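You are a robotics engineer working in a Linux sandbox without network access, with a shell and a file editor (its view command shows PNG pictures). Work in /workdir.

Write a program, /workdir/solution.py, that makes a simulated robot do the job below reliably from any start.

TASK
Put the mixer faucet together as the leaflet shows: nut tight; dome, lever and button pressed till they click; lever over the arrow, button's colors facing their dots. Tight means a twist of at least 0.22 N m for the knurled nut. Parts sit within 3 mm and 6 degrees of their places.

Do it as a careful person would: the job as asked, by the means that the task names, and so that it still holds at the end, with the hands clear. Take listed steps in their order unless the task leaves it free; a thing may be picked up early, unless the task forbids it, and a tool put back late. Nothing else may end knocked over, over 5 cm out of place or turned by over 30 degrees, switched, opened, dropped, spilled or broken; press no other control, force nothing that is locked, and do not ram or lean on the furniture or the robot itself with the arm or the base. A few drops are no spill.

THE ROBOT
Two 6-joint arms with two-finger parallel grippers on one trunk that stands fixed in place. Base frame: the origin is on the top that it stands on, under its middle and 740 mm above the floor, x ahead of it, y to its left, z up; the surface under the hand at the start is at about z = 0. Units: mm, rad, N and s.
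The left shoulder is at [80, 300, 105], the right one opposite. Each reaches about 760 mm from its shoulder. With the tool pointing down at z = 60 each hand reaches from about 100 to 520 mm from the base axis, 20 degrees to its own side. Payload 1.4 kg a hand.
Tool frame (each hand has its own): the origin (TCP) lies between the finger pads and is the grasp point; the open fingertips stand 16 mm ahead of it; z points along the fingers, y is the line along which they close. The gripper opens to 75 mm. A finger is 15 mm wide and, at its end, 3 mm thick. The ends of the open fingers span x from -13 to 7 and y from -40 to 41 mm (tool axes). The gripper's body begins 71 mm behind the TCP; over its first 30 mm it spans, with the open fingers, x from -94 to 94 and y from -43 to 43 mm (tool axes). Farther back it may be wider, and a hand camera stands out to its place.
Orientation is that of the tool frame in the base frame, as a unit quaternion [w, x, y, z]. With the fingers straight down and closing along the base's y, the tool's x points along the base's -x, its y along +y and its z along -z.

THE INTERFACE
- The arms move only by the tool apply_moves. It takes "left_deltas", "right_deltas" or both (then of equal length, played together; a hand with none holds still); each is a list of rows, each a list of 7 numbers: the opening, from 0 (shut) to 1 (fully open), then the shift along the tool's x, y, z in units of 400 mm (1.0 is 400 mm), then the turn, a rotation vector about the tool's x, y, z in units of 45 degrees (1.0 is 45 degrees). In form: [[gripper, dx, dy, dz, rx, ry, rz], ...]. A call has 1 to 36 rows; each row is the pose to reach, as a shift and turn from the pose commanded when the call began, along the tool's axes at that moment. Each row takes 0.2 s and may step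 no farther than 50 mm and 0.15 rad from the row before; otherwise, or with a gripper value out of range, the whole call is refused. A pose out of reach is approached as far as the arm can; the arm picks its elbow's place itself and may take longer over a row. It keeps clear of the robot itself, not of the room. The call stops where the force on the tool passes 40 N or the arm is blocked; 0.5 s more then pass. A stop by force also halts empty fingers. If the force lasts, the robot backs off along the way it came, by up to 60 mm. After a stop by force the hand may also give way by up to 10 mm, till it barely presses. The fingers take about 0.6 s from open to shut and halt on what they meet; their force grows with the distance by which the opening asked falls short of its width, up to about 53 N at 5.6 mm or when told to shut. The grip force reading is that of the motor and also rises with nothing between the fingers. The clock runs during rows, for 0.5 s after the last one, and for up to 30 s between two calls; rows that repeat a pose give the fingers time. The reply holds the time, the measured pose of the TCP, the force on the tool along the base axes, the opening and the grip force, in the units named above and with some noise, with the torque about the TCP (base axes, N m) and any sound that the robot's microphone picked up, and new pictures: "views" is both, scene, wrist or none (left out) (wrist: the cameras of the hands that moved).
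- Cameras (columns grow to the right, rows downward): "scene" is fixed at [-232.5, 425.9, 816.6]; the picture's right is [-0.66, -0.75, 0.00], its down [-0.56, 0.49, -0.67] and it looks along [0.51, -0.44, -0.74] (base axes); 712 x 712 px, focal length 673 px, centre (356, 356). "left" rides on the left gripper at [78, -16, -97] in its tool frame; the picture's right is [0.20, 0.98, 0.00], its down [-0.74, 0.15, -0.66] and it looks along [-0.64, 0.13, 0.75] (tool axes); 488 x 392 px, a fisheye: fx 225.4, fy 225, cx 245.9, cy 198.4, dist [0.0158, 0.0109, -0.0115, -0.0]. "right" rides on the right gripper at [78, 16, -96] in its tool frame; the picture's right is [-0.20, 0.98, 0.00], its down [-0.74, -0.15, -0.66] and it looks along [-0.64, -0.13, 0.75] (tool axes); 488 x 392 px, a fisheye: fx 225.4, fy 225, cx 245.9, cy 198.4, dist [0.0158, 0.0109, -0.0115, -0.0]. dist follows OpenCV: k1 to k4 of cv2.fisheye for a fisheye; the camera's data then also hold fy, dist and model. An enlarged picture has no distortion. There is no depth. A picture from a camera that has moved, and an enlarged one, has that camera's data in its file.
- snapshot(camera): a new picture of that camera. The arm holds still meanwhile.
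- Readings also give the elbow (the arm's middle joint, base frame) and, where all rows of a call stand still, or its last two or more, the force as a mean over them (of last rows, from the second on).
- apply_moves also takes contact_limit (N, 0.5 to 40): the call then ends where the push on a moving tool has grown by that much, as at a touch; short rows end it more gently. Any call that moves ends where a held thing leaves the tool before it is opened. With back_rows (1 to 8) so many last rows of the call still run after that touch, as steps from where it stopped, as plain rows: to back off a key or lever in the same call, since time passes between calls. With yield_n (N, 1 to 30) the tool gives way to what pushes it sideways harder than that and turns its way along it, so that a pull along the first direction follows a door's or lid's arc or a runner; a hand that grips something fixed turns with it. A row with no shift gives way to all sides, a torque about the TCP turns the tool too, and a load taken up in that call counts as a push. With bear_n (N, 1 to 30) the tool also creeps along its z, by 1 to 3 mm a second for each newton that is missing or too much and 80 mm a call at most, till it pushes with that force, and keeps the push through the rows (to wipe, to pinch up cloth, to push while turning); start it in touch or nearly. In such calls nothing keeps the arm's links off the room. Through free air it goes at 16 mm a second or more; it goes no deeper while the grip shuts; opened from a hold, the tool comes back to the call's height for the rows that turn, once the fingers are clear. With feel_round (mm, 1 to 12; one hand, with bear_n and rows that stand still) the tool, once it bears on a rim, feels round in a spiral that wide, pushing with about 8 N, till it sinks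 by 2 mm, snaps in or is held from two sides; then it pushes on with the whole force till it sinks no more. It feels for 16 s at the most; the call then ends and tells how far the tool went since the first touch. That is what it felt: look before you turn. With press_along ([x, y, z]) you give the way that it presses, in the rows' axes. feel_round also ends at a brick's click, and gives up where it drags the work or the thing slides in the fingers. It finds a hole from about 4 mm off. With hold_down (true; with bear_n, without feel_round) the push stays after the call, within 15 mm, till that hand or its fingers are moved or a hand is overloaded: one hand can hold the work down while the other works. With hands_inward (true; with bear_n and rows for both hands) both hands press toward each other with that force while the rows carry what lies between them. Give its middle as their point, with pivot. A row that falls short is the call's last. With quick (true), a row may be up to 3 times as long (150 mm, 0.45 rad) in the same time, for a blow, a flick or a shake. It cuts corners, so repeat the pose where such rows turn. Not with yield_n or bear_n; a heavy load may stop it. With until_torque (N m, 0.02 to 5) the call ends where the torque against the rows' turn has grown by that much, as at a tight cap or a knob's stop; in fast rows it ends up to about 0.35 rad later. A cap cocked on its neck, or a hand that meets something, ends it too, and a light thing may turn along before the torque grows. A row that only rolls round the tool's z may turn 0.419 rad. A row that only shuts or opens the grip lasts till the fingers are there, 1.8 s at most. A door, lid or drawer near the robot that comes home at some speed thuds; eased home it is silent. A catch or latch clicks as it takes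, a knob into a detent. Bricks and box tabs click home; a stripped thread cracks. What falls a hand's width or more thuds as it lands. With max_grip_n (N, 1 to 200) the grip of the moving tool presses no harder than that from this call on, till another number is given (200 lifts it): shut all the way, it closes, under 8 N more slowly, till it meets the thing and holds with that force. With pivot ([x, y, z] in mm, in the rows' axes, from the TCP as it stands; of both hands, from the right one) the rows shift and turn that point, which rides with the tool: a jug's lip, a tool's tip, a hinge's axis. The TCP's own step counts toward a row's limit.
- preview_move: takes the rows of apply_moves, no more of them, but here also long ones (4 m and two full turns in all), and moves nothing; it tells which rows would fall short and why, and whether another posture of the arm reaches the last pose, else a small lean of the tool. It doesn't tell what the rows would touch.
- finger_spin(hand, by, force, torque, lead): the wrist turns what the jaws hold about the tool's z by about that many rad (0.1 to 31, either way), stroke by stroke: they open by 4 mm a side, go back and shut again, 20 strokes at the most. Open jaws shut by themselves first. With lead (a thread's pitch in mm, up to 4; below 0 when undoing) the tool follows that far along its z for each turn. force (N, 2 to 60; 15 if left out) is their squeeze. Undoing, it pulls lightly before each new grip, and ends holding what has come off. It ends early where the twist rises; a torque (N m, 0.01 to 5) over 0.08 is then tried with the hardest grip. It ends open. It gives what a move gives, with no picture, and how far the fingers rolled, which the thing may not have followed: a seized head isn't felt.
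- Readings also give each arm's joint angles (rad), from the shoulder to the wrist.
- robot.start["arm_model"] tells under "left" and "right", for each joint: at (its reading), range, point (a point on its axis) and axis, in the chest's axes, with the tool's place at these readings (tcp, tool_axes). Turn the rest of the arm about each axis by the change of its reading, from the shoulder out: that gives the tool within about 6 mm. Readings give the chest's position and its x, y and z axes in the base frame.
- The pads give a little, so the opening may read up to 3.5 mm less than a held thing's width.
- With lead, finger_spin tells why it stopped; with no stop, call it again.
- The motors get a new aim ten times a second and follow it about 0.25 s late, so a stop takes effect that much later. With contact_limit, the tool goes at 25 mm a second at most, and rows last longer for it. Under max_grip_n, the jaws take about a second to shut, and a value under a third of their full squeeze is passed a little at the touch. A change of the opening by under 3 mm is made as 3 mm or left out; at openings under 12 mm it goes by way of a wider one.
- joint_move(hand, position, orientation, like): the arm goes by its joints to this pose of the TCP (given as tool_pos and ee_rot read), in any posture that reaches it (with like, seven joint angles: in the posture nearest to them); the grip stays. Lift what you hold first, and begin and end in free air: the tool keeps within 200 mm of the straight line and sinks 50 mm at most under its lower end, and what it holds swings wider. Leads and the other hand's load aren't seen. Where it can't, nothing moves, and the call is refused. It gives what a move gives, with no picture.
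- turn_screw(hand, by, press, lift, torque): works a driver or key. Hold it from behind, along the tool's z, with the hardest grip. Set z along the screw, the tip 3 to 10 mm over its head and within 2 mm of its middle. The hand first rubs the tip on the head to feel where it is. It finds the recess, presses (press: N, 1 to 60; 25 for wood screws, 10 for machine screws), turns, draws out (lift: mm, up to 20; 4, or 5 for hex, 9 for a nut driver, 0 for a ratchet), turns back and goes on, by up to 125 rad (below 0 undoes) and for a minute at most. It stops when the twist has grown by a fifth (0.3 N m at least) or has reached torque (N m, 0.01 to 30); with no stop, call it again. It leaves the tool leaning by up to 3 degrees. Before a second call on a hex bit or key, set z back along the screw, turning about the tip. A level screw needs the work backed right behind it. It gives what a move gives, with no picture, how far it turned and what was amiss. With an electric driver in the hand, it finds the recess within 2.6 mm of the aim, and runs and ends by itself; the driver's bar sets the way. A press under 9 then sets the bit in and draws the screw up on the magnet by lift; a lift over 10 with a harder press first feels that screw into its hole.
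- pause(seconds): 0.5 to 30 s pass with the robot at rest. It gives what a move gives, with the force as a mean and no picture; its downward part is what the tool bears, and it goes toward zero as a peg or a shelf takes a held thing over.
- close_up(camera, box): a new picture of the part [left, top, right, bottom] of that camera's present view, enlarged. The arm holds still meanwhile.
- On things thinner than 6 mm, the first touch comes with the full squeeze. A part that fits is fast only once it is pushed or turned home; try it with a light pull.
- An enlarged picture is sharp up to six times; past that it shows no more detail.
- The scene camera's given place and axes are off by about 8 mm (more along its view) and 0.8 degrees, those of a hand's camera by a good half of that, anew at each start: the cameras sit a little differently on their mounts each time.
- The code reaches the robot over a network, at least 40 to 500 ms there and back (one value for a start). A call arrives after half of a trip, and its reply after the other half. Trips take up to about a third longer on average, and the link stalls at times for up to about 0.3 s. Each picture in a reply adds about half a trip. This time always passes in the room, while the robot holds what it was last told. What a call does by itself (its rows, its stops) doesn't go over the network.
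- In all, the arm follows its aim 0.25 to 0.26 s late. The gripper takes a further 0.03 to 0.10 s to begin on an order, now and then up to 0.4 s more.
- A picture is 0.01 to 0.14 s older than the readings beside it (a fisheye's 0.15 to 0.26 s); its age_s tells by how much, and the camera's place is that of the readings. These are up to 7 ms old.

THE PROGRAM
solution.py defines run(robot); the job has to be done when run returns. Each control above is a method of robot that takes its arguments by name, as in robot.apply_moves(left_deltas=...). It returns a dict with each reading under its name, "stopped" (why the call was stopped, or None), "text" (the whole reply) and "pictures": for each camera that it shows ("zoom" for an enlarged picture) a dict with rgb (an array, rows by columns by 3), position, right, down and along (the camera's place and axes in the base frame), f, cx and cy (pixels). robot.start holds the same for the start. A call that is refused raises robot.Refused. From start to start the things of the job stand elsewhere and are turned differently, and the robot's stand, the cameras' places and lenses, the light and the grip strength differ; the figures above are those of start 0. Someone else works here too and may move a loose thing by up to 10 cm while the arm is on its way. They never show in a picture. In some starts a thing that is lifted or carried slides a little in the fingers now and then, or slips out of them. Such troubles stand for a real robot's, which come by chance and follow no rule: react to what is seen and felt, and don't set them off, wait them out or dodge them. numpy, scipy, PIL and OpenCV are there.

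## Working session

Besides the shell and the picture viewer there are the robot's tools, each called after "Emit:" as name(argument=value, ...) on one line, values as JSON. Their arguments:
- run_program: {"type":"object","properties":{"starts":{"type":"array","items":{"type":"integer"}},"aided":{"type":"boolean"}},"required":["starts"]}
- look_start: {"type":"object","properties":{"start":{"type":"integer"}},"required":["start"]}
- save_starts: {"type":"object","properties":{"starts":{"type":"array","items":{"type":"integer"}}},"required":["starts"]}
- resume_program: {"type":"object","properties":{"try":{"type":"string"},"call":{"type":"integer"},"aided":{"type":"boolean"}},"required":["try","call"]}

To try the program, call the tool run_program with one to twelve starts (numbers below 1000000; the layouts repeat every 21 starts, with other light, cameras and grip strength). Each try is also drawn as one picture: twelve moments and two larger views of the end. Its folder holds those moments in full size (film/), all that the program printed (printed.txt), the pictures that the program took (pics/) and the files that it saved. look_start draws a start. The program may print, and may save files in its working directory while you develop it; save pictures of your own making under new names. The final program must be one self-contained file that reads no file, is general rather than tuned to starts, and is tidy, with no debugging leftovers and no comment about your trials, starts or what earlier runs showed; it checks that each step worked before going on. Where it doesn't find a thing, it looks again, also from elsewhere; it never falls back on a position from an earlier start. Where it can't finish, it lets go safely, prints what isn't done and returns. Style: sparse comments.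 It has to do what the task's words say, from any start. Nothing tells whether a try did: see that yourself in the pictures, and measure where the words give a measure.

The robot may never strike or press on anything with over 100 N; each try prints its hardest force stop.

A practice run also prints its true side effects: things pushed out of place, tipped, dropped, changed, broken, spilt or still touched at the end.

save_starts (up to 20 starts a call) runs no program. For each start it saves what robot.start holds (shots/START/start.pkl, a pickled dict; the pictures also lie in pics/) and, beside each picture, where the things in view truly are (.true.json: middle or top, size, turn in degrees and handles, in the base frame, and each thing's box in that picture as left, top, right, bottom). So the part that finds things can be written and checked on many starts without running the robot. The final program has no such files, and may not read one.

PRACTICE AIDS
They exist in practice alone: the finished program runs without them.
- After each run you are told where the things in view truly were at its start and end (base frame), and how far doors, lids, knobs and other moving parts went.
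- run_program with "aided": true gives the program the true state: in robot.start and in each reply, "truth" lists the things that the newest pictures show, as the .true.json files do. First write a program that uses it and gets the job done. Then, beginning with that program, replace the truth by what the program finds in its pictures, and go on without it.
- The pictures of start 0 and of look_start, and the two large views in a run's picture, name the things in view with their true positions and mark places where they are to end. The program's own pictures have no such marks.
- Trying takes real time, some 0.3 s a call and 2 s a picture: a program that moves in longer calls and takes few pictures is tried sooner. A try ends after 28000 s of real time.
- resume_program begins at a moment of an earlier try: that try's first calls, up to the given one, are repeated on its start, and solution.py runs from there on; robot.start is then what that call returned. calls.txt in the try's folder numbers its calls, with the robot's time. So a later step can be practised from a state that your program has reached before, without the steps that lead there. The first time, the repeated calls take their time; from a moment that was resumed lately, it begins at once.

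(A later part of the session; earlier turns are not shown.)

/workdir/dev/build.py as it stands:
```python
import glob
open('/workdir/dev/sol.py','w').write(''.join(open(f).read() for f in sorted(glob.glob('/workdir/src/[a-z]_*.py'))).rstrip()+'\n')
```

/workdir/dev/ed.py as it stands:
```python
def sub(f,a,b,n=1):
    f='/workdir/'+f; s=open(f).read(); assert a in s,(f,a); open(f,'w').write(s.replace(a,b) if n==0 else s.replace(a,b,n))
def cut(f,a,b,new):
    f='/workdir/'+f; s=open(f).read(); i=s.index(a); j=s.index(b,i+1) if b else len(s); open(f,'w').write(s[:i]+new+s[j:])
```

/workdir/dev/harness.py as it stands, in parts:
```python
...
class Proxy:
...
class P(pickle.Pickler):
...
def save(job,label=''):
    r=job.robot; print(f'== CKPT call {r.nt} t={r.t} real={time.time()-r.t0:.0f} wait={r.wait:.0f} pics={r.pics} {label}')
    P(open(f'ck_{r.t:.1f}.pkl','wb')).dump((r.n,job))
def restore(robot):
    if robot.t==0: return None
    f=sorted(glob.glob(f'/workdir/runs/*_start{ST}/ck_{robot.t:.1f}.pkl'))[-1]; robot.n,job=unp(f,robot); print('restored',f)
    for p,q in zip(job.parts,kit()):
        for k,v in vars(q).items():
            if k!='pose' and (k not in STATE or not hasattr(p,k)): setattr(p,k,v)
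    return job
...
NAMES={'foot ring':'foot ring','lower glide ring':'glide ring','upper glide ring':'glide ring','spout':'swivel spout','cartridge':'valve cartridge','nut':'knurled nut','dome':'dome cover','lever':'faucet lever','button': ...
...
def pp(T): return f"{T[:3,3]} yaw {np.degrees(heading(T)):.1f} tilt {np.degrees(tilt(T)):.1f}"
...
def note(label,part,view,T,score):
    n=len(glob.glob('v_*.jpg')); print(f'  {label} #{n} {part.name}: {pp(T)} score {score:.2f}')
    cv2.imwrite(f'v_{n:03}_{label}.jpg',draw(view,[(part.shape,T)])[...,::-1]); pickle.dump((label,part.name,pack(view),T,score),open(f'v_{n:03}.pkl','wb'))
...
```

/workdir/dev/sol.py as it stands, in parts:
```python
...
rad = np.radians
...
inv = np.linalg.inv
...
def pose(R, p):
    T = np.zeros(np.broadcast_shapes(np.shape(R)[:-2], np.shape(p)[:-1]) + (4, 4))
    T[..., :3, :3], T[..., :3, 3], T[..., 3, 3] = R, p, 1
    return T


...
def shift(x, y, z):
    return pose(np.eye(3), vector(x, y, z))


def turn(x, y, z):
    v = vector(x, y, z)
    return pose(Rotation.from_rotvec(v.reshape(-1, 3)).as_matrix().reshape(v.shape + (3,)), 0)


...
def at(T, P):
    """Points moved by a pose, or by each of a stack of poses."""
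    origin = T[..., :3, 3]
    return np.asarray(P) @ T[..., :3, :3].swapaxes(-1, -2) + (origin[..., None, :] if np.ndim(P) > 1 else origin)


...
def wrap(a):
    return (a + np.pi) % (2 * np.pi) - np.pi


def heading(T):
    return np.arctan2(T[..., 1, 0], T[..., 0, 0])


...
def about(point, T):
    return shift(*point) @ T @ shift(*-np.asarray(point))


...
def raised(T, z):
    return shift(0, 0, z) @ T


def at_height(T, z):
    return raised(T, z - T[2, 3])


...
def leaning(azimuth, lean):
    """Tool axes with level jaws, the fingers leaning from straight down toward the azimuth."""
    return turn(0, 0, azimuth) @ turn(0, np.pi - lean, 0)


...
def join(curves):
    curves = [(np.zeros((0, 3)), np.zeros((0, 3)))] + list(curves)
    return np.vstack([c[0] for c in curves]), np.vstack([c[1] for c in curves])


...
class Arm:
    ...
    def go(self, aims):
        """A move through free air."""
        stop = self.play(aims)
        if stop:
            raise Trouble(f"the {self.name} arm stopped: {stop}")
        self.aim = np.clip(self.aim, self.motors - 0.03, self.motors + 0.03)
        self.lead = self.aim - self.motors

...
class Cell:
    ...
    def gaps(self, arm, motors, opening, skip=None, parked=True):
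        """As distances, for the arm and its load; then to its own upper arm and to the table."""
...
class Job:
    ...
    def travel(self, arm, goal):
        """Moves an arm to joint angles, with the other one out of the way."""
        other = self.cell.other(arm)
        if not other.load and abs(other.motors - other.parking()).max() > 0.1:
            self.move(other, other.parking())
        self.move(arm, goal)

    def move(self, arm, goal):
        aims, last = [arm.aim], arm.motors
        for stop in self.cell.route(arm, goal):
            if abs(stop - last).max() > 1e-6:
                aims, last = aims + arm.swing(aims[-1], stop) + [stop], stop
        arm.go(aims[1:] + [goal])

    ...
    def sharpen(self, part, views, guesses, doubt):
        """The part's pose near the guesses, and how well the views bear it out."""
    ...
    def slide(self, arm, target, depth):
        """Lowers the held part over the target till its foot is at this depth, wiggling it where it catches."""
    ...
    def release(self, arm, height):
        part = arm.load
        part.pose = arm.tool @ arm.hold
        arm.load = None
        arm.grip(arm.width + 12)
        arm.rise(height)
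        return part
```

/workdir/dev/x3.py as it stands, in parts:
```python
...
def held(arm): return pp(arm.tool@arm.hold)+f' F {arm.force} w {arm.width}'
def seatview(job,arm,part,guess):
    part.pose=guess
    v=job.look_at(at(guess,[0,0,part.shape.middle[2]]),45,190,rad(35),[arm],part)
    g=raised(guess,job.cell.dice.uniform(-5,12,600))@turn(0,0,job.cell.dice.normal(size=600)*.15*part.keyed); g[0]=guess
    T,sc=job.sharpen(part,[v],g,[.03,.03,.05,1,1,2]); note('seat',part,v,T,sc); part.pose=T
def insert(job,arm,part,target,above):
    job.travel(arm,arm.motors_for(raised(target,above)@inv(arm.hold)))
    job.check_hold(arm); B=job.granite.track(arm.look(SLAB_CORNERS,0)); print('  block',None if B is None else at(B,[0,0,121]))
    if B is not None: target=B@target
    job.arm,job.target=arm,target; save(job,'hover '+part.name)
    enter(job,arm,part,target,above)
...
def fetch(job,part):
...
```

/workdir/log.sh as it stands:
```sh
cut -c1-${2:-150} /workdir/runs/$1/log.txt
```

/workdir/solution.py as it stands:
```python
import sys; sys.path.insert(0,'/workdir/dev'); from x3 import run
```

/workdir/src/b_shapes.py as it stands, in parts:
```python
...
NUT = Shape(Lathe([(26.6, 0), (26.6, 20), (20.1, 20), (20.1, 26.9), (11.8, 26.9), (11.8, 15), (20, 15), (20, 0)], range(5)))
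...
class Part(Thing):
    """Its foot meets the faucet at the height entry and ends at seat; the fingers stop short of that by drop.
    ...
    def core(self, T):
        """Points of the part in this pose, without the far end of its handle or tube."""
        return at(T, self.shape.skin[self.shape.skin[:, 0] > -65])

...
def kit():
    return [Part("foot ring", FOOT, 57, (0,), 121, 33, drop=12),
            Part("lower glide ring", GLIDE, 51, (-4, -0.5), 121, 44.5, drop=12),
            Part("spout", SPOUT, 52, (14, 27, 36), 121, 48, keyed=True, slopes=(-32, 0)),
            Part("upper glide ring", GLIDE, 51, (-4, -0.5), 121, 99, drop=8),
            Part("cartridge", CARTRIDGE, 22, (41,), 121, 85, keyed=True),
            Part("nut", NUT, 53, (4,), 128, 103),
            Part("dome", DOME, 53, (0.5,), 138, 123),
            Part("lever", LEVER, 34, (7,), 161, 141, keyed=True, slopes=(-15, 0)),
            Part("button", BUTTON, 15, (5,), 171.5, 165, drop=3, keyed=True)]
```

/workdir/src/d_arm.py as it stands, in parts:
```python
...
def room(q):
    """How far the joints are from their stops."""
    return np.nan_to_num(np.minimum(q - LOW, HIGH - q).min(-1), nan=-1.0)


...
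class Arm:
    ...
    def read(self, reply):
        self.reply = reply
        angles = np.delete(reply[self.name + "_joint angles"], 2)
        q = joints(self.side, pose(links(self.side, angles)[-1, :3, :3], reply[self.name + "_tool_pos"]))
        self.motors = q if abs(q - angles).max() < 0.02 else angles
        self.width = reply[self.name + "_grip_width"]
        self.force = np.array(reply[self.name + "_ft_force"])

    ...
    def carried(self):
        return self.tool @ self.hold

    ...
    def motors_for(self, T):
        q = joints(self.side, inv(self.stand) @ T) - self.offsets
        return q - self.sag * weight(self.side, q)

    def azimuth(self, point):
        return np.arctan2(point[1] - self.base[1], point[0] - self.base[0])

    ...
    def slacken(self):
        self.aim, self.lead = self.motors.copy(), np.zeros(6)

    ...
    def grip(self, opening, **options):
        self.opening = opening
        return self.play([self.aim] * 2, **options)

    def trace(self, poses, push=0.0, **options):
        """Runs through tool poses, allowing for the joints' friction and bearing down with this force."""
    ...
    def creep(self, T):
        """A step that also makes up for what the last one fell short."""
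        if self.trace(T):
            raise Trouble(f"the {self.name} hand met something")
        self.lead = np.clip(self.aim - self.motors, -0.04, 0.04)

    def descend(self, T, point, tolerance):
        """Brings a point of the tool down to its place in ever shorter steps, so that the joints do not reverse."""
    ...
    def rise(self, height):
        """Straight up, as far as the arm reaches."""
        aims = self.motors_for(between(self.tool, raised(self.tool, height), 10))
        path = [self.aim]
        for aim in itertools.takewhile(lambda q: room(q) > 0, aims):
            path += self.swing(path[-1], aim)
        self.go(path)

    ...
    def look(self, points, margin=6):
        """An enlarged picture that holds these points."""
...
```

```bash
cd /workdir; ./log.sh 021_start0 130 | grep -v "slide\|slip\|pre #" | tail -62; ./log.sh 021_start4 130 | tail -48;  ./log.sh 021_start1 130 | tail -14; cat runs/021_start1/film/../calls.txt | tail -3
```

```text
  settle [ 0.01 -0.07 -1.27] 8 calls [  0.83  -0.44 122.73] yaw -15.3 tilt 0.3 F [ 0.1 -0.2 -0.2] w 56.4
    wiggle 4 [  2.21   1.52 120.13] yaw -15.2 tilt 0.4 [-0.1 -0.1  2.2]
    wiggle 6 [ -1.15  -2.32 108.53] yaw -15.0 tilt 1.5 [ 0.8  0.5 -1.6]
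  slid True [ 0.29 -1.56 44.22] yaw -15.3 tilt 0.4 F [0.3 0.  0.1] w 56.4
== CKPT call 80 t=168.5 real=145 wait=125 pics=27 in foot ring
  seat #4 foot ring: [-0.63  0.1  33.88] yaw -15.1 tilt 0.7 score 0.63
== CKPT call 83 t=174.8 real=152 wait=131 pics=28 done foot ring
lower glide ring left 1.2 [ 0.   0.  56.5] yaw -15.0 tilt 0.0 lean 29.0
  grasp miss [-0.58 -0.4  -0.66] width 49.2 [-0.9 -0.4  1.3]
  hand #8 lower glide ring: [  0.05  -0.72 144.65] yaw -15.0 tilt 1.3 score 0.69
   moved in hand [-0.46 -1.01  1.37] [-1.3   0.29  0.  ]
  block [ -0.64   0.14 120.63]
== CKPT call 99 t=205.3 real=192 wait=167 pics=33 hover lower glide ring
  settle [ 0.26 -0.35 -0.78] 5 calls [ -0.31  -0.12 123.22] yaw -15.2 tilt 0.3 F [ 0.5 -0.4  0.8] w 49.2
  slid True [-0.93  0.84 58.12] yaw -14.8 tilt 0.2 F [-0.2  0.1  0.5] w 49.2
== CKPT call 112 t=220.1 real=211 wait=186 pics=33 in lower glide ring
  seat #9 lower glide ring: [ 0.03  0.26 44.16] yaw -15.0 tilt 0.8 score 0.59
== CKPT call 115 t=227.1 real=219 wait=192 pics=34 done lower glide ring
spout left 2.3 [ 0.  0. 48.] yaw -30.0 tilt 0.0 lean 29.0
  grasp miss [ 0.04 -0.57  0.08] width 52.6 [-1.1  0.4  0.3]
  hand #13 spout: [  0.96   0.05 129.16] yaw -28.6 tilt 1.5 score 0.59
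   moved in hand [ 0.95 -0.33  0.66] [-1.31 -1.01  1.45]
  block [ -0.26   0.24 121.63]
== CKPT call 129 t=251.7 real=253 wait=221 pics=39 hover spout
  settle [-0.06 -0.16 -4.44] 10 calls [ -0.18   0.03 119.56] yaw -29.8 tilt 0.3 F [ 0.4 -1.2 -2.1] w 52.6
  slid True [-0.04  0.15 51.52] yaw -30.0 tilt 0.7 F [-0.7  2.6  1.6] w 52.6
== CKPT call 149 t=274.4 real=283 wait=251 pics=39 in spout
  seat #14 spout: [-1.42  0.92 48.12] yaw -19.8 tilt 0.4 score 0.64
== CKPT call 152 t=280.6 real=291 wait=258 pics=40 done spout
upper glide ring left 1.0 [  0.   0. 107.] yaw -75.0 tilt 0.0 lean 22.0
  grasp miss [ 0.14 -0.22 -0.35] width 49.2 [ 0.7 -0.1  2.3]
  hand #18 upper glide ring: [  1.93  -0.38 140.12] yaw -74.3 tilt 0.7 score 0.73
   moved in hand [ 0.6  -0.3   0.45] [-0.05  0.28  0.  ]
  block [ -0.62   0.09 121.  ]
== CKPT call 166 t=302.9 real=323 wait=285 pics=45 hover upper glide ring
  settle [ 0.34 -0.24 -0.79] 15 calls [ -0.28  -0.16 123.21] yaw -75.2 tilt 0.1 F [ 0.3 -1.   0.9] w 49.2
  slid True [ -0.81   0.47 104.3 ] yaw -75.0 tilt 0.0 F [ 1.  -1.6  1.9] w 49.2
== CKPT call 186 t=323.3 real=348 wait=310 pics=45 in upper glide ring
  seat #19 upper glide ring: [ 0.84 -1.5  98.47] yaw -75.1 tilt 1.8 score 0.63
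== CKPT call 189 t=328.3 real=354 wait=316 pics=46 done upper glide ring
cartridge right 2.0 [ 0.  0. 85.] yaw 0.0 tilt 0.0 lean 22.0
  grasp miss [-0.84 -0.52  0.74] width 20.4 [1.2 0.5 2.1]
  hand #23 cartridge: [ -1.74   1.57 137.23] yaw -0.3 tilt 0.3 score 0.73
   moved in hand [-1.36  1.64  0.92] [ 1.05 -0.82 -0.63]
  block [ -0.47   0.82 121.23]
== CKPT call 204 t=355.5 real=387 wait=345 pics=51 hover cartridge
  settle [ 0.02 -0.26 -2.22] 11 calls [ -0.37   0.59 121.78] yaw 0.2 tilt 0.1 F [-0.4 -0.2 -0.1] w 20.4
  slid True [-0.24 -0.54 85.66] yaw 0.0 tilt 0.2 F [0.6 1.1 0.8] w 20.4
== CKPT call 221 t=373.2 real=414 wait=372 pics=51 in cartridge
  seat #24 cartridge: [-0.59  0.5  84.78] yaw 0.2 tilt 0.1 score 0.83
== CKPT call 224 t=378.4 real=421 wait=378 pics=52 done cartridge
nut right 1.0 [  0.   0. 103.] yaw 45.0 tilt 0.0 lean 22.0
  grasp miss [ 0.51  0.63 -0.32] width 51.8 [-1.   0.4  1. ]
  hand #28 nut: [ -0.81  -0.83 170.41] yaw 44.9 tilt 1.7 score 0.73
   moved in hand [ 0.72  1.96 -0.09] [ 0.    0.12 -0.  ]
  block [ -0.47   0.66 121.16]
== CKPT call 240 t=403.1 real=455 wait=408 pics=57 hover nut
  settle [-0.09 -0.19 -0.06] 7 calls [ -0.53   0.5  130.94] yaw 45.1 tilt 0.1 F [ 0.2  1.2 -0.7] w 51.8
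  slid True [ -0.89  -0.57 108.27] yaw 44.9 tilt 0.4 F [1.6 1.9 1. ] w 51.8
== CKPT call 252 t=415.8 real=475 wait=428 pics=57 in nut
  seat #29 nut: [ -1.54  -0.41 110.09] yaw 44.9 tilt 1.0 score 0.58
== CKPT call 255 t=421.3 real=481 wait=433 pics=58 done nut
   moved in hand [0.05 0.45 0.72] [-0.94  0.38  0.  ]
  block [  0.26  -0.58 120.78]
== CKPT call 170 t=306.9 real=334 wait=295 pics=45 hover upper glide ring
  settle [-0.11  0.09 -0.03] 5 calls [  0.17  -0.47 123.97] yaw -30.0 tilt 0.3 F [ 0.4 -0.4  0.8] w 50.4
    slide 118.0 [ -0.39   0.46 118.28] yaw -29.9 tilt 0.4 [ 1.2 -0.4  1.4]
    slide 109.3 [  0.24  -0.46 109.44] yaw -30.1 tilt 0.2 [0.9 0.1 0.9]
    slide 105.8 [  0.37  -0.6  106.54] yaw -30.1 tilt 0.2 [-0.1  0.1  0.1]
  slid True [  0.37  -0.6  106.54] yaw -30.1 tilt 0.2 F [-0.1  0.1  0.1] w 50.4
== CKPT call 180 t=317.3 real=347 wait=308 pics=45 in upper glide ring
  seat #19 upper glide ring: [  0.63  -0.15 100.07] yaw -30.1 tilt 1.4 score 0.67
== CKPT call 183 t=322.1 real=353 wait=313 pics=46 done upper glide ring
cartridge left 2.0 [ 0.  0. 85.] yaw 0.0 tilt 0.0 lean 29.0
  pre #20 cartridge: [  19.15 -205.58    3.5 ] yaw -55.5 tilt 0.3 score 0.83
  pre #21 cartridge: [  19.54 -205.7     3.61] yaw -55.4 tilt 0.5 score 0.78
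  pre #22 cartridge: [  19.79 -206.02    3.47] yaw -55.3 tilt 0.4 score 0.77
  grasp miss [-0.87  0.07 -2.08] width 20.3 [ 0.7 -0.4  0.3]
   slip 0.7077392136766794 0.7051799329619629 [ 0.19 -0.01 -0.1 ] [ 0.03 -0.07  0.05]
  hand #23 cartridge: [ -4.38   0.72 139.87] yaw -1.7 tilt 0.6 score 0.71
   moved in hand [-0.27 -0.73  0.37] [-0.16 -0.73 -1.08]
  block [  1.38   1.37 121.18]
== CKPT call 199 t=344.1 real=384 wait=340 pics=51 hover cartridge
  settle [-0.26  0.13  0.28] 3 calls [  1.18   1.54 124.28] yaw 0.4 tilt 0.2 F [ 1.1 -0.9  0.7] w 20.3
    slide 118.3 [  2.34   1.26 119.11] yaw 0.5 tilt 0.3 [ 1.1 -0.8  2.9]
    slide 110.1 [  1.82   0.75 111.19] yaw 0.5 tilt 0.6 [-0.1 -0.8  1.2]
    slide 99.2 [  1.2    0.16 102.47] yaw 0.4 tilt 0.4 [ 0.7 -1.   0. ]
    slide 87.5 [ 1.86  1.28 85.99] yaw 0.5 tilt 0.2 [ 0.6 -0.7  0.2]
  slid True [ 1.86  1.28 85.99] yaw 0.5 tilt 0.2 F [ 0.6 -0.7  0.2] w 20.3
== CKPT call 208 t=354.2 real=402 wait=358 pics=51 in cartridge
  seat #24 cartridge: [ 1.68  0.76 84.46] yaw -0.1 tilt 0.8 score 0.74
== CKPT call 211 t=358.9 real=408 wait=364 pics=52 done cartridge
nut right 1.1 [  0.   0. 103.] yaw 60.0 tilt 0.0 lean 29.0
  pre #25 nut: [  47.62 -285.05    3.69] yaw 3.0 tilt 1.0 score 0.65
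  pre #26 nut: [  47.79 -286.72    2.39] yaw 3.0 tilt 1.2 score 0.66
  pre #27 nut: [  47.46 -286.55    3.98] yaw 3.0 tilt 0.6 score 0.71
  grasp miss [ 0.87 -0.42 -0.04] width 51.7 [0.4 0.6 0.4]
   slip 0.7349042508922721 0.7481634473396779 [ 0.17 -0.01 -0.06] [ 0.   -0.05 -0.09]
  hand #28 nut: [ -0.06  -0.78 167.57] yaw 59.6 tilt 1.4 score 0.75
   moved in hand [ 1.66  1.19 -0.39] [-0.34 -0.39 -0.  ]
  block [ -0.08   0.53 121.3 ]
== CKPT call 229 t=386.4 real=446 wait=397 pics=57 hover nut
  settle [-0.33 -0.31 -0.68] 6 calls [ -0.43   0.27 130.32] yaw 60.2 tilt 0.1 F [1.  1.7 0.9] w 51.7
    slide 124.3 [  0.55   1.43 126.63] yaw 60.2 tilt 0.2 [1.9 1.8 0.1]
    slide 117.6 [ -0.45   0.67 117.89] yaw 60.3 tilt 0.2 [ 2.1  1.6 -0.3]
    slide 108.3 [  0.25  -0.31 108.21] yaw 59.9 tilt 0.2 [ 1.4  2.1 -0.6]
  slid True [  0.25  -0.31 108.21] yaw 59.9 tilt 0.2 F [ 1.4  2.1 -0.6] w 51.7
== CKPT call 240 t=398.0 real=463 wait=415 pics=57 in nut
  seat #29 nut: [  0.05   0.02 109.22] yaw 59.9 tilt 0.6 score 0.66
== CKPT call 243 t=403.8 real=470 wait=420 pics=58 done nut
  slid True [-0.2  -1.51 55.96] yaw -90.2 tilt 0.2 F [ 0.3 -0.4  1.9] w 49.2
== CKPT call 110 t=239.2 real=227 wait=203 pics=33 in lower glide ring
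  seat #9 lower glide ring: [-0.24 -1.23 44.95] yaw -90.2 tilt 0.3 score 0.69
== CKPT call 113 t=247.7 real=237 wait=212 pics=34 done lower glide ring
spout left 1.3 [ 0.  0. 48.] yaw 0.0 tilt 0.0 lean 29.0
  pre #10 spout: [ 44.71 252.48   3.32] yaw -88.8 tilt 0.4 score 0.71
  pre #11 spout: [ 45.86 251.62   3.06] yaw -89.1 tilt 0.4 score 0.65
  pre #12 spout: [ 45.69 250.81   3.37] yaw -83.1 tilt 0.6 score 0.71
  grasp miss [-0.57  0.22 -0.58] width 52.1 [ 2.1  0.6 -0.4]
   slip 0.6345491992509816 0.32663778968876056 [-1.   -2.23 -2.2 ] [-3.95 -7.41 -4.16]
  hand #13 spout: [  6.57   2.26 127.17] yaw -5.1 tilt 8.5 score 0.63
   moved in hand [ 4.55 -1.78  0.47] [-4.43 -9.55 -4.83]
  block [  0.41  -0.37 122.29]
== CKPT call 126 t=279.3 real=281 wait=250 pics=39 hover spout
126 279.3 s apply_moves
127 279.7 s close_up
128 281.3 s close_up
```

```bash
cd /workdir/dev; cat > x5.py <<'EOF'
from harness import *
from x3 import seatview
def run(robot):
    robot=Proxy(robot); job=restore(robot); nut=job.parts[5]; c=job.cell
    opts=[]
    for arm in job.arms:
        for az in range(-180,180,15):
            T=shift(0,0,nut.pose[2,3]+5+16)@leaning(rad(az),0); q=arm.motors_for(raised(T,np.array([-8,0,15,30])))
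            r=room(q); 
            if r[1]>0: print(arm.name,az,r.round(2),q[1].round(2)); opts.append((r.min()+.01*r[1],arm,T))
    _,arm,T=max(opts,key=lambda o:o[0]); arm.opening=68
    az=arm.azimuth([0,0]); print('arm az',np.degrees(az))
    job.travel(arm,arm.motors_for(shift(0,0,nut.pose[2,3]+21+60)@leaning(heading(T)+np.pi,rad(35))))
    arm.go([arm.motors_for(raised(T,25)@about([0,0,16],turn(0,0,0))) ][:0] or [arm.aim])
    job.move(arm,arm.motors_for(raised(T,10))); print(arm.descend(T,[0,0,12],0.8))
    for by,torque in ((3.0,None),(12,0.3),(12,0.3)):
        r=robot.finger_spin(hand=arm.name,by=by,force=20,lead=1.5,**({'torque':torque} if torque else {})); arm.read(r); arm.slacken(); print(robot.t,pp(arm.tool),arm.motors,arm.width); print(r['text'])
        v=arm.look(nut.core(nut.pose),12); P,sc=job.sharpen(nut,[v],raised(nut.pose,np.linspace(-8,1,50)),[.03,.03,.1,1,1,1]); note('spin',nut,v,P,sc); nut.pose=P
EOF
echo "import sys; sys.path.insert(0,'/workdir/dev'); from x5 import run" > ../solution.py; grep -n "421.3" ../runs/021_start0/calls.txt
```

```text
255:255 421.3 s apply_moves
256:256 421.3 s close_up
```

Emit:
resume_program(try="021_start0", call=255, aided=true)

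```text
start 0: the program crashed; ended at 421 s after 0 calls; force stops 0; side effects: none; picture: runs/022_start0/film.png
truly, at the start (base frame, mm): foot ring middle [277.0, 218.0, 10.0], turned -98.0 degrees; glide ring middle [275.0, 394.0, 15.0], turned -94.0 degrees; glide ring middle [269.0, 307.0, 15.0], turned -94.0 degrees; swivel spout middle [354.0, 316.0, 57.0], turned 176.0 degrees; valve cartridge middle [352.0, -236.0, 42.0], turned -66.0 degrees; knurled nut middle [370.0, -310.0, 18.0], turned -92.0 degrees; dome cover middle [367.0, -398.0, 13.0], turned -92.0 degrees; faucet lever middle [253.0, -414.0, 11.0], turned 70.0 degrees; hot and cold button middle [299.0, -345.0, 11.0], turned -63.0 degrees; parts tray middle [311.0, 304.0, 37.0], turned -94.0 degrees; parts tray middle [328.0, -309.0, 11.0], turned -92.0 degrees; faucet block middle [315.0, -13.0, 61.0], turned -90.0 degrees; leaflet middle [572.0, -23.0, 133.0], turned -80.0 degrees
truly, at the end (base frame, mm): foot ring middle [316.0, -13.0, 38.0], turned -105.0 degrees; glide ring middle [315.0, -14.0, 46.0], turned -105.0 degrees; glide ring middle [315.0, -13.0, 101.0], turned -165.0 degrees; swivel spout middle [260.0, 12.0, 100.0], turned -114.0 degrees; valve cartridge middle [313.0, -13.0, 123.0], turned -90.0 degrees; knurled nut middle [315.0, -13.0, 123.0], turned -45.0 degrees; dome cover middle [367.0, -398.0, 13.0], turned -92.0 degrees; faucet lever middle [253.0, -414.0, 11.0], turned 70.0 degrees; hot and cold button middle [299.0, -345.0, 11.0], turned -63.0 degrees; faucet block middle [315.0, -13.0, 61.0], turned -90.0 degrees; parts tray middle [311.0, 304.0, 37.0], turned -94.0 degrees; leaflet middle [572.0, -23.0, 133.0], turned -80.0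 degrees; parts tray middle [328.0, -309.0, 11.0], turned -92.0 degrees
Traceback (most recent call last):
  File "/workdir/dev/x5.py", line 13, in run
    job.travel(arm,arm.motors_for(shift(0,0,nut.pose[2,3]+21+60)@leaning(heading(T)+np.pi,rad(35))))
    ~~~~~~~~~~^^^^^^^^^^^^^^^^^^^^^^^^^^^^^^^^^^^^^^^^^^^^^^^^^^^^^^^^^^^^^^^^^^^^^^^^^^^^^^^^^^^^^^
  File "/workdir/dev/sol.py", line 1033, in travel
    self.move(arm, goal)
    ~~~~~~~~~^^^^^^^^^^^
  File "/workdir/dev/sol.py", line 1037, in move
    for stop in self.cell.route(arm, goal):
                ~~~~~~~~~~~~~~~^^^^^^^^^^^
  File "/workdir/dev/sol.py", line 997, in route
    if clear(a, b):
       ~~~~~^^^^^^
  File "/workdir/dev/sol.py", line 989, in clear
    motors = np.linspace(a, b, int(norm((b - a) * [40, 40, 30, 20, 20, 10])) + 3)
                               ~~~^^^^^^^^^^^^^^^^^^^^^^^^^^^^^^^^^^^^^^^^^^
ValueError: cannot convert float NaN to integer
```

```bash
cd /workdir; ./log.sh 022_start0 400
```

```text
restored /workdir/runs/021_start0/ck_421.3.pkl
left -165 [ 0.11  0.07  0.01 -0.06] [ 0.99  0.46  1.22  1.46  1.58 -1.84]
left -150 [ 0.08  0.05 -0.02 -0.09] [ 0.99  0.51  1.14  1.49  1.58 -1.57]
left -135 [ 0.05  0.02 -0.05 -0.13] [ 0.99  0.57  1.06  1.52  1.58 -1.31]
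left 30 [ 0.04  0.01 -0.06 -0.14] [0.78 0.59 1.03 1.53 1.58 1.36]
left 45 [ 0.07  0.04 -0.03 -0.1 ] [0.78 0.53 1.12 1.5  1.58 1.62]
left 60 [ 0.1   0.07  0.   -0.07] [0.78 0.48 1.2  1.47 1.58 1.88]
right -75 [0.05 0.05 0.05 0.05] [0.78 0.33 1.4  1.36 1.58 2.01]
right -60 [0.2  0.16 0.1  0.03] [0.76 0.37 1.34 1.37 1.58 1.74]
right -45 [0.18 0.14 0.08 0.01] [0.76 0.42 1.27 1.39 1.58 1.47]
right -30 [ 0.15  0.12  0.05 -0.02] [0.77 0.47 1.2  1.42 1.58 1.22]
right -15 [ 0.13  0.1   0.03 -0.05] [0.78 0.52 1.13 1.44 1.58 0.97]
right 0 [ 0.11  0.07  0.   -0.08] [0.79 0.56 1.06 1.46 1.58 0.72]
right 15 [ 0.09  0.05 -0.02 -0.11] [0.82 0.6  1.   1.49 1.58 0.48]
right 30 [ 0.07  0.03 -0.04 -0.13] [0.84 0.63 0.96 1.5  1.57 0.24]
right 45 [ 0.06  0.02 -0.05 -0.14] [0.87 0.64 0.93 1.51 1.57 0.01]
right 60 [ 0.06  0.03 -0.05 -0.14] [ 0.89  0.64  0.94  1.51  1.57 -0.23]
right 75 [ 0.07  0.04 -0.04 -0.12] [ 0.92  0.62  0.97  1.5   1.57 -0.46]
right 90 [ 0.09  0.05 -0.02 -0.1 ] [ 0.94  0.59  1.01  1.48  1.57 -0.7 ]
right 105 [ 0.11  0.08  0.01 -0.07] [ 0.97  0.55  1.08  1.46  1.57 -0.94]
right 120 [ 0.14  0.1   0.03 -0.04] [ 0.98  0.5   1.15  1.43  1.57 -1.19]
right 135 [ 0.16  0.13  0.06 -0.01] [ 0.99  0.45  1.22  1.41  1.57 -1.44]
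right 150 [0.18 0.15 0.08 0.02] [ 0.99  0.4   1.29  1.39  1.57 -1.7 ]
right 165 [0.09 0.09 0.09 0.04] [ 0.99  0.36  1.36  1.37  1.57 -1.97]
arm az 50.62584772540932
```

```bash
cd /workdir/dev; cat > x5.py <<'EOF'
from harness import *
from x3 import seatview
def stroke_plan(job,nut):
    c=job.cell; best=(0,)
    for arm in job.arms:
        for lean in rad([15,22,29]):
            az=arm.azimuth([0,0])+rad(np.arange(80,-81,-8))
            T=turn(0,0,az)@shift(8*lean-6.5,0,nut.pose[2,3]+5)@leaning(0,lean)@shift(-6,0,-16)
            q=arm.motors_for(raised(T[:,None],np.array([-8,10]))); ok=room(q).min(1)>0.08
            ok[ok]=c.gaps(arm,q[ok],75,nut).min((1,2))>3
            print(arm.name,np.degrees(lean).round(),''.join('.#'[int(o)] for o in ok))
            if ok.all() and best[0]==0: best=(1,arm,T)
    return best[1:]
def run(robot):
    robot=Proxy(robot); job=restore(robot); nut=job.parts[5]; c=job.cell
    arm,T=stroke_plan(job,nut); arm.opening=75; z0=nut.pose[2,3]
    job.travel(arm,arm.motors_for(raised(T[10],40))); arm.creep(raised(T[10],15)); arm.creep(T[10]); arm.creep(T[10]); 
    arm.trace(T[10::-1]); 
    tq=lambda: np.array(arm.reply[arm.name+'_wrist_torque'])
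    for i in range(16):
        S=raised(T,nut.pose[2,3]-z0)
        arm.creep(S[0]); print('start',at(arm.tool,[0,0,10])-at(S[0],[0,0,10]))
        arm.grip(0,max_grip_n=15); print(' grip',arm.width,arm.reply[arm.name+'_grip_force'],tq(),robot.t); h=heading(arm.tool)
        for part in (S[1:8],S[8:15],S[15:]):
            stop=arm.trace(part,3,until_torque=0.4); print('   ',np.degrees(wrap(heading(arm.tool)-h)).round(1),tq(),arm.force,arm.width,(arm.aim-arm.motors).round(3))
            if stop: break
        arm.grip(75); arm.trace(S[::-1][np.argmin(abs(wrap(heading(S[::-1])-heading(arm.tool)))):])
        v=arm.look(nut.core(nut.pose),12); P,sc=job.sharpen(nut,[v],raised(nut.pose,np.linspace(-3,1,50)),[.01,.01,.1,.5,.5,1]); note('spin',nut,v,P,sc); nut.pose=shift(0,0,P[2,3])
        print('  truth',[(t['centre'],t['yaw']) for t in robot.truth if 'nut' in t['name'] or 'spout' in t['name'] or 'block' in t['name']])
        if stop: break
    job.arm=arm; job.S=S; save(job,'tight')
EOF
```

```text
(no output)
```

Emit:
resume_program(try="021_start0", call=255, aided=true)

```text
start 0: the program ran to its end; ended at 607 s after 67 calls; force stops 0; side effects: none; picture: runs/023_start0/film.png
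truly, at the start (base frame, mm): foot ring middle [277.0, 218.0, 10.0], turned -98.0 degrees; glide ring middle [275.0, 394.0, 15.0], turned -94.0 degrees; glide ring middle [269.0, 307.0, 15.0], turned -94.0 degrees; swivel spout middle [354.0, 316.0, 57.0], turned 176.0 degrees; valve cartridge middle [352.0, -236.0, 42.0], turned -66.0 degrees; knurled nut middle [370.0, -310.0, 18.0], turned -92.0 degrees; dome cover middle [367.0, -398.0, 13.0], turned -92.0 degrees; faucet lever middle [253.0, -414.0, 11.0], turned 70.0 degrees; hot and cold button middle [299.0, -345.0, 11.0], turned -63.0 degrees; parts tray middle [311.0, 304.0, 37.0], turned -94.0 degrees; parts tray middle [328.0, -309.0, 11.0], turned -92.0 degrees; faucet block middle [315.0, -13.0, 61.0], turned -90.0 degrees; leaflet middle [572.0, -23.0, 133.0], turned -80.0 degrees
truly, at the end (base frame, mm): foot ring middle [316.0, -13.0, 38.0], turned -105.0 degrees; glide ring middle [315.0, -14.0, 46.0], turned -105.0 degrees; glide ring middle [315.0, -13.0, 101.0], turned -166.0 degrees; swivel spout middle [260.0, 13.0, 100.0], turned -115.0 degrees; valve cartridge middle [313.0, -13.0, 123.0], turned -90.0 degrees; knurled nut middle [315.0, -13.0, 118.0], turned -59.0 degrees; dome cover middle [367.0, -398.0, 13.0], turned -92.0 degrees; faucet lever middle [253.0, -414.0, 11.0], turned 70.0 degrees; hot and cold button middle [299.0, -345.0, 11.0], turned -63.0 degrees; faucet block middle [315.0, -13.0, 61.0], turned -90.0 degrees; leaflet middle [572.0, -23.0, 133.0], turned -80.0 degrees; parts tray middle [311.0, 304.0, 37.0], turned -94.0 degrees; parts tray middle [328.0, -309.0, 11.0], turned -92.0 degrees
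```

```bash
cd /workdir; ./log.sh 023_start0 300
```

```text
restored /workdir/runs/021_start0/ck_421.3.pkl
left 15.0 ..#################..
left 22.0 .###################.
left 29.0 .#####...###########.
right 15.0 #####################
right 22.0 #####################
right 29.0 #################...#
start [-0.48 -1.27  4.77]
 grip 52.8 15.6 [ 0.05 -0.02  0.01] 435.6
    -55.4 [-0.03  0.    0.08] [ 1.  -0.2  5. ] 52.3 [-0.    0.01  0.03 -0.01  0.    0.01]
    -111.7 [ 0.13 -0.02  0.04] [-0.5 -2.4  3.2] 52.1 [0.   0.02 0.01 0.01 0.   0.01]
    -159.7 [0.   0.03 0.02] [-0.1 -2.   2.2] 52.1 [ 0.    0.02  0.01  0.   -0.    0.01]
  spin #0 nut: [  0.07  -0.36 107.28] yaw 44.9 tilt 0.4 score 0.74
  truth [([260.0, 12.0, 100.0], -114.0), ([315.0, -13.0, 122.0], 152.0), ([315.0, -13.0, 61.0], -90.0)]
start [0.43 0.55 2.89]
 grip 53.5 13.5 [-0.04  0.04 -0.04] 461.0
    -55.7 [-0.03 -0.05  0.07] [1.2 0.6 5.2] 53.3 [ 0.    0.01  0.03 -0.01  0.01  0.01]
    -111.7 [0.03 0.02 0.05] [-1.5 -1.8  1.2] 53.3 [0.   0.02 0.01 0.01 0.01 0.01]
    -159.7 [-0.07  0.07  0.04] [-0.1 -1.9  2.3] 53.3 [ 0.    0.03 -0.    0.01  0.    0.01]
  spin #1 nut: [  0.03  -0.43 106.79] yaw -0.0 tilt 0.4 score 0.78
  truth [([260.0, 12.0, 100.0], -115.0), ([315.0, -13.0, 121.0], -6.0), ([315.0, -13.0, 61.0], -90.0)]
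start [-0.1  -0.36 -2.09]
 grip 53.8 13.9 [ 0.09 -0.18 -0.05] 486.4
    -55.1 [ 0.   -0.11  0.03] [-0.2 -0.5  2.3] 53.8 [ 0.    0.01  0.02 -0.    0.01  0.01]
    -111.3 [0.15 0.01 0.07] [-0.8 -3.2 -0.4] 53.8 [ 0.    0.02 -0.    0.02  0.01  0.01]
    -159.4 [ 0.28 -0.11  0.06] [-1.8 -3.1  0.6] 53.8 [ 0.01  0.02 -0.01  0.01  0.01  0.01]
  spin #2 nut: [ -0.4   -0.47 105.22] yaw -0.0 tilt 0.5 score 0.79
  truth [([260.0, 12.0, 100.0], -115.0), ([315.0, -13.0, 121.0], -167.0), ([315.0, -13.0, 61.0], -90.0)]
start [ 0.13 -0.39  0.97]
 grip 52.6 9.8 [-0.01 -0.02  0.01] 512.0
    -55.2 [-0.02 -0.07  0.1 ] [0.5 1.  3.8] 52.3 [-0.    0.01  0.02 -0.01  0.    0.01]
    -111.4 [-0.07  0.03  0.03] [-0.6 -1.6  0.1] 52.3 [ 0.    0.02 -0.    0.02  0.    0.01]
    -159.7 [-0.16  0.23  0.  ] [ 0.8 -1.3  1.3] 52.1 [ 0.    0.02 -0.    0.01 -0.    0.01]
  spin #3 nut: [ -0.21  -0.65 105.1 ] yaw -0.0 tilt 0.3 score 0.75
  truth [([260.0, 12.0, 100.0], -115.0), ([315.0, -13.0, 120.0], 31.0), ([315.0, -13.0, 61.0], -90.0)]
start [-0.23  0.55 -0.77]
 grip 53.5 13.0 [-0.15  0.09 -0.06] 537.4
    -54.9 [-0.04  0.01  0.05] [1.7 0.9 4.6] 53.3 [ 0.    0.    0.03 -0.01  0.01  0.01]
    -111.0 [-0.1  -0.05  0.04] [-1.2 -1.1  1.1] 53.3 [0.   0.02 0.   0.02 0.01 0.02]
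    -159.6 [ 0.2  -0.05  0.06] [-1.1 -3.3 -0.2] 53.3 [ 0.    0.01  0.    0.   -0.    0.  ]
  spin #4 nut: [ -0.31  -0.51 104.59] yaw 0.0 tilt 0.3 score 0.76
  truth [([260.0, 13.0, 100.0], -115.0), ([315.0, -13.0, 119.0], -127.0), ([315.0, -13.0, 61.0], -90.0)]
start [-0.64 -0.62 -0.46]
 grip 53.8 14.1 [ 0.1  -0.15 -0.01] 562.9
    -55.1 [-0.07 -0.06  0.04] [0.4 0.7 5.2] 53.8 [-0.    0.    0.02 -0.01  0.    0.01]
    -111.1 [-0.12 -0.08  0.02] [-0.6 -1.3  1.3] 53.8 [0.   0.02 0.   0.01 0.   0.01]
    -159.5 [-0.08  0.13  0.03] [-0.7 -2.   0.6] 53.8 [ 0.    0.02 -0.01  0.01 -0.    0.01]
  spin #5 nut: [ -0.46  -0.38 103.76] yaw 0.0 tilt 0.4 score 0.76
  truth [([260.0, 13.0, 100.0], -115.0), ([315.0, -13.0, 119.0], 73.0), ([315.0, -13.0, 61.0], -90.0)]
start [0.25 0.23 0.62]
 grip 52.6 9.4 [-0.01 -0.01 -0.01] 588.4
    -55.7 [-0.06  0.    0.04] [0.9 0.8 5.2] 52.3 [ 0.    0.    0.03 -0.01  0.01  0.01]
    -111.6 [0.03 0.01 0.06] [0.2 0.4 0.8] 52.3 [0.   0.01 0.01 0.01 0.01 0.01]
   [320] stopped in row 6 (right hand): the torque grew by the amount asked; the commanded pose is now the measured one
    -130.7 [-0.16  0.06  0.04] [0.1 0.5 0.9] 52.3 [0. 0. 0. 0. 0. 0.]
  spin #6 nut: [ -0.21  -0.44 103.09] yaw 0.0 tilt 0.3 score 0.78
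  truth [([260.0, 13.0, 100.0], -115.0), ([315.0, -13.0, 118.0], -59.0), ([315.0, -13.0, 61.0], -90.0)]
== CKPT call 322 t=606.5 real=220 wait=214 pics=7 tight
```

```bash
cd /workdir/dev; cat > x6.py <<'EOF'
from harness import *
def run(robot):
    robot=Proxy(robot); job=restore(robot); nut=job.parts[5]; arm,S=job.arm,job.S
    tq=lambda: np.array(arm.reply[arm.name+'_wrist_torque'])
    arm.trace(S[:9]); arm.creep(S[8]); arm.grip(0,max_grip_n=40); h=heading(arm.tool); T=arm.tool; print(arm.width,tq())
    for a in np.arange(0.02,0.42,0.02):
        arm.trace(turn(0,0,-a)@T); 
        if round(a*100)%6==0: robot.snapshot(camera=arm.name)
        print(np.degrees([a,-wrap(heading(arm.tool)-h)]),tq(),arm.force,arm.width,(arm.aim-arm.motors).round(3),[(t['yaw']) for t in robot.truth if 'nut' in t['name'] or 'block' in t['name']])
        if tq()[2]>1.5: break
    arm.slacken(); arm.grip(75)
EOF
echo "import sys; sys.path.insert(0,'/workdir/dev'); from x6 import run" > ../solution.py; grep -n "606.5" ../runs/023_start0/calls.txt
```

```text
321:321 606.5 s apply_moves
322:322 606.5 s close_up
```

Emit:
resume_program(try="023_start0", call=322, aided=true)

```text
start 0: the program ran to its end; ended at 635 s after 30 calls; force stops 0; side effects: none; picture: runs/024_start0/film.png
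truly, at the start (base frame, mm): foot ring middle [277.0, 218.0, 10.0], turned -98.0 degrees; glide ring middle [275.0, 394.0, 15.0], turned -94.0 degrees; glide ring middle [269.0, 307.0, 15.0], turned -94.0 degrees; swivel spout middle [354.0, 316.0, 57.0], turned 176.0 degrees; valve cartridge middle [352.0, -236.0, 42.0], turned -66.0 degrees; knurled nut middle [370.0, -310.0, 18.0], turned -92.0 degrees; dome cover middle [367.0, -398.0, 13.0], turned -92.0 degrees; faucet lever middle [253.0, -414.0, 11.0], turned 70.0 degrees; hot and cold button middle [299.0, -345.0, 11.0], turned -63.0 degrees; parts tray middle [311.0, 304.0, 37.0], turned -94.0 degrees; parts tray middle [328.0, -309.0, 11.0], turned -92.0 degrees; faucet block middle [315.0, -13.0, 61.0], turned -90.0 degrees; leaflet middle [572.0, -23.0, 133.0], turned -80.0 degrees
truly, at the end (base frame, mm): foot ring middle [316.0, -13.0, 38.0], turned -105.0 degrees; glide ring middle [315.0, -14.0, 46.0], turned -105.0 degrees; glide ring middle [315.0, -13.0, 101.0], turned -167.0 degrees; swivel spout middle [261.0, 13.0, 100.0], turned -116.0 degrees; valve cartridge middle [313.0, -13.0, 123.0], turned -91.0 degrees; knurled nut middle [315.0, -13.0, 118.0], turned -68.0 degrees; dome cover middle [367.0, -398.0, 13.0], turned -92.0 degrees; faucet lever middle [253.0, -414.0, 11.0], turned 70.0 degrees; hot and cold button middle [299.0, -345.0, 11.0], turned -63.0 degrees; faucet block middle [315.0, -13.0, 61.0], turned -90.0 degrees; leaflet middle [572.0, -23.0, 133.0], turned -80.0 degrees; parts tray middle [311.0, 304.0, 37.0], turned -94.0 degrees; parts tray middle [328.0, -309.0, 11.0], turned -92.0 degrees
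```

```bash
cd /workdir; ./log.sh 024_start0 300; tail -4 runs/023_start0/calls.txt
```

```text
restored /workdir/runs/023_start0/ck_606.5.pkl
52.8 [-0.1  -0.22 -0.04]
[1.15 0.51] [-0.02  0.    0.12] [1.1 1.3 1.1] 52.8 [-0.   -0.01  0.01 -0.01  0.01  0.01] [-59.0, -90.0]
[2.29 1.1 ] [0.01 0.02 0.11] [ 0.8 -0.2  0.1] 52.8 [-0.   -0.01  0.   -0.01  0.01  0.02] [-59.0, -90.0]
[3.44 2.64] [ 0.01 -0.04  0.11] [0.8 0.1 0.5] 52.3 [-0.   -0.01  0.   -0.01  0.01  0.02] [-59.0, -90.0]
[4.58 3.94] [ 0.   -0.05  0.07] [-0.7 -0.7 -1.4] 52.3 [-0.   -0.01  0.   -0.01  0.01  0.01] [-59.0, -90.0]
[5.73 4.83] [0.06 0.22 0.15] [ 0.6  0.3 -1. ] 52.1 [-0.   -0.01  0.01 -0.01  0.01  0.02] [-59.0, -90.0]
[6.88 5.07] [ 0.03 -0.16  0.3 ] [ 0.3  0.1 -0.4] 52.1 [-0.   -0.01  0.01 -0.01  0.01  0.04] [-59.0, -90.0]
[8.02 5.24] [-0.05 -0.02  0.36] [-0.4  0.   0.2] 52.1 [ 0.   -0.01  0.   -0.01  0.02  0.05] [-59.0, -90.0]
[9.17 6.06] [0.05 0.08 0.47] [ 0.2 -0.1 -0.1] 52.1 [-0.   -0.01  0.   -0.01  0.02  0.06] [-60.0, -90.0]
[10.31  6.82] [-0.04  0.19  0.55] [2.1 1.2 2.8] 52.1 [-0.   -0.01  0.   -0.01  0.02  0.06] [-60.0, -90.0]
[11.46  7.83] [0.06 0.08 0.59] [1.6 0.3 0.7] 52.1 [-0.   -0.01  0.   -0.01  0.02  0.07] [-61.0, -90.0]
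[12.61  8.42] [-0.04  0.01  0.6 ] [ 2.   1.  -0.3] 52.1 [ 0.   -0.01  0.   -0.01  0.03  0.08] [-62.0, -90.0]
[13.75  9.31] [0.03 0.01 0.67] [ 0.8  0.1 -0.8] 52.1 [ 0.   -0.01  0.   -0.01  0.03  0.08] [-62.0, -90.0]
[14.9  10.19] [0.02 0.   0.74] [ 1.4  0.4 -0.3] 52.1 [ 0.   -0.01  0.   -0.01  0.03  0.09] [-63.0, -90.0]
[16.04 11.02] [-0.07 -0.02  0.79] [0.9 0.2 0.1] 52.1 [ 0.   -0.01  0.01 -0.01  0.03  0.09] [-64.0, -90.0]
[17.19 11.74] [-0.06  0.01  0.82] [0.9 0.6 0.1] 52.1 [ 0.   -0.01  0.   -0.01  0.03  0.1 ] [-65.0, -90.0]
[18.33 12.56] [0.09 0.07 0.92] [ 2.   0.3 -0.1] 52.1 [ 0.   -0.01  0.   -0.01  0.03  0.1 ] [-65.0, -90.0]
[19.48 13.39] [0.11 0.04 0.95] [ 2.  -0.9 -0.5] 52.1 [ 0.   -0.01  0.   -0.01  0.03  0.11] [-66.0, -90.0]
[20.63 14.34] [0.19 0.17 0.98] [ 1.8 -0.7 -0.8] 52.1 [ 0.   -0.01  0.   -0.01  0.03  0.11] [-67.0, -90.0]
[21.77 15.04] [0.09 0.16 1.04] [ 1.8 -0.6 -0.8] 52.1 [ 0.   -0.01  0.   -0.01  0.03  0.12] [-67.0, -90.0]
[22.92 16.65] [ 0.03 -0.01  0.97] [ 2.  -1.1  0.2] 52.3 [-0.   -0.01  0.   -0.01  0.03  0.11] [-68.0, -90.0]
319 597.9 s apply_moves
320 599.1 s apply_moves
321 606.5 s apply_moves
322 606.5 s close_up
```

```bash
cd /workdir/dev; python3 - <<'EOF'
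from ed import *
sub('src/b_shapes.py','Part("nut", NUT, 53, (4,), 128, 103)','Part("nut", NUT, 53, (4,), 124, 103.5)')
sub('src/b_shapes.py','(0.5,), 138, 123)','(0.5,), 131, 123.5)')
sub('src/b_shapes.py','(7,), 161, 141,','(7,), 160, 141,')
EOF
python3 build.py; cat > x7.py <<'EOF'
from harness import *
from x3 import *
def enter(job,arm,part,target,above):
    goal=lambda z: at_height(target,z)@inv(arm.hold)
    m=arm.descend(goal(part.entry+3),arm.hold[:3,3],0.6); print('  settle',m,held(arm))
    ok=job.slide(arm,target,target[2,3]+2); print('  slid',ok,held(arm)); save(job,'slid '+part.name)
    T=arm.tool
    for F in (3,6,9,12,16,20,25,30):
        arm.trace(T,F); print('  push',F,held(arm))
        if 'click' in arm.reply['text']: print(arm.reply['text']); break
    arm.trace(T,0); print('  relaxed',held(arm))
    job.release(arm,raised(target,above)[2,3]-arm.carried[2,3])
    seatview(job,arm,part,part.pose); job.done.append(part); print('  truth',[(t['name'],t['centre'],t['yaw'],t['tilt']) for t in job.robot.truth if t['name']==NAMES[part.name]])
import x3; x3.enter=enter
def run(robot):
    robot=Proxy(robot); job=restore(robot); arm=job.arm; arm.grip(75,max_grip_n=200); arm.rise(50)
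    for part in job.parts[len(job.done):]:
        arm,T,above=fetch(job,part)
        insert(job,arm,part,T,above); save(job,'done '+part.name)
EOF
echo "import sys; sys.path.insert(0,'/workdir/dev'); from x7 import run" > ../solution.py
```

```text
(no output)
```

Emit:
resume_program(try="023_start0", call=322, aided=true)

```text
start 0: the program crashed; ended at 804 s after 105 calls; force stops 0; side effects: none; picture: runs/025_start0/film.png
truly, at the start (base frame, mm): foot ring middle [277.0, 218.0, 10.0], turned -98.0 degrees; glide ring middle [275.0, 394.0, 15.0], turned -94.0 degrees; glide ring middle [269.0, 307.0, 15.0], turned -94.0 degrees; swivel spout middle [354.0, 316.0, 57.0], turned 176.0 degrees; valve cartridge middle [352.0, -236.0, 42.0], turned -66.0 degrees; knurled nut middle [370.0, -310.0, 18.0], turned -92.0 degrees; dome cover middle [367.0, -398.0, 13.0], turned -92.0 degrees; faucet lever middle [253.0, -414.0, 11.0], turned 70.0 degrees; hot and cold button middle [299.0, -345.0, 11.0], turned -63.0 degrees; parts tray middle [311.0, 304.0, 37.0], turned -94.0 degrees; parts tray middle [328.0, -309.0, 11.0], turned -92.0 degrees; faucet block middle [315.0, -13.0, 61.0], turned -90.0 degrees; leaflet middle [572.0, -23.0, 133.0], turned -80.0 degrees
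truly, at the end (base frame, mm): foot ring middle [316.0, -13.0, 38.0], turned -105.0 degrees; glide ring middle [315.0, -14.0, 46.0], turned -105.0 degrees; glide ring middle [315.0, -13.0, 101.0], turned -167.0 degrees; swivel spout middle [261.0, 14.0, 100.0], turned -116.0 degrees; knurled nut middle [315.0, -13.0, 118.0], turned -59.0 degrees; dome cover middle [315.0, -13.0, 134.0], turned 1.0 degrees; faucet lever middle [277.0, -13.0, 159.0], turned -90.0 degrees; hot and cold button middle [299.0, -345.0, 11.0], turned -63.0 degrees; faucet block middle [315.0, -13.0, 61.0], turned -90.0 degrees; parts tray middle [328.0, -309.0, 11.0], turned -92.0 degrees; leaflet middle [572.0, -23.0, 133.0], turned -80.0 degrees; parts tray middle [311.0, 304.0, 37.0], turned -94.0 degrees
Traceback (most recent call last):
  File "/workdir/dev/x7.py", line 18, in run
    arm,T,above=fetch(job,part)
                ~~~~~^^^^^^^^^^
  File "/workdir/dev/x3.py", line 33, in fetch
    arm,g,T=job.cell.plan(part,tg,pen,above); print(part.name,arm.name,round(job.cell.cost,1),pp(T),'lean',np.degrees(np.arcsin(-g[2,0])).round())
            ~~~~~~~~~~~~~^^^^^^^^^^^^^^^^^^^
  File "/workdir/dev/sol.py", line 949, in plan
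    raise Trouble(f"no hand can get hold of the {part.name}")
sol.Trouble: no hand can get hold of the button
```

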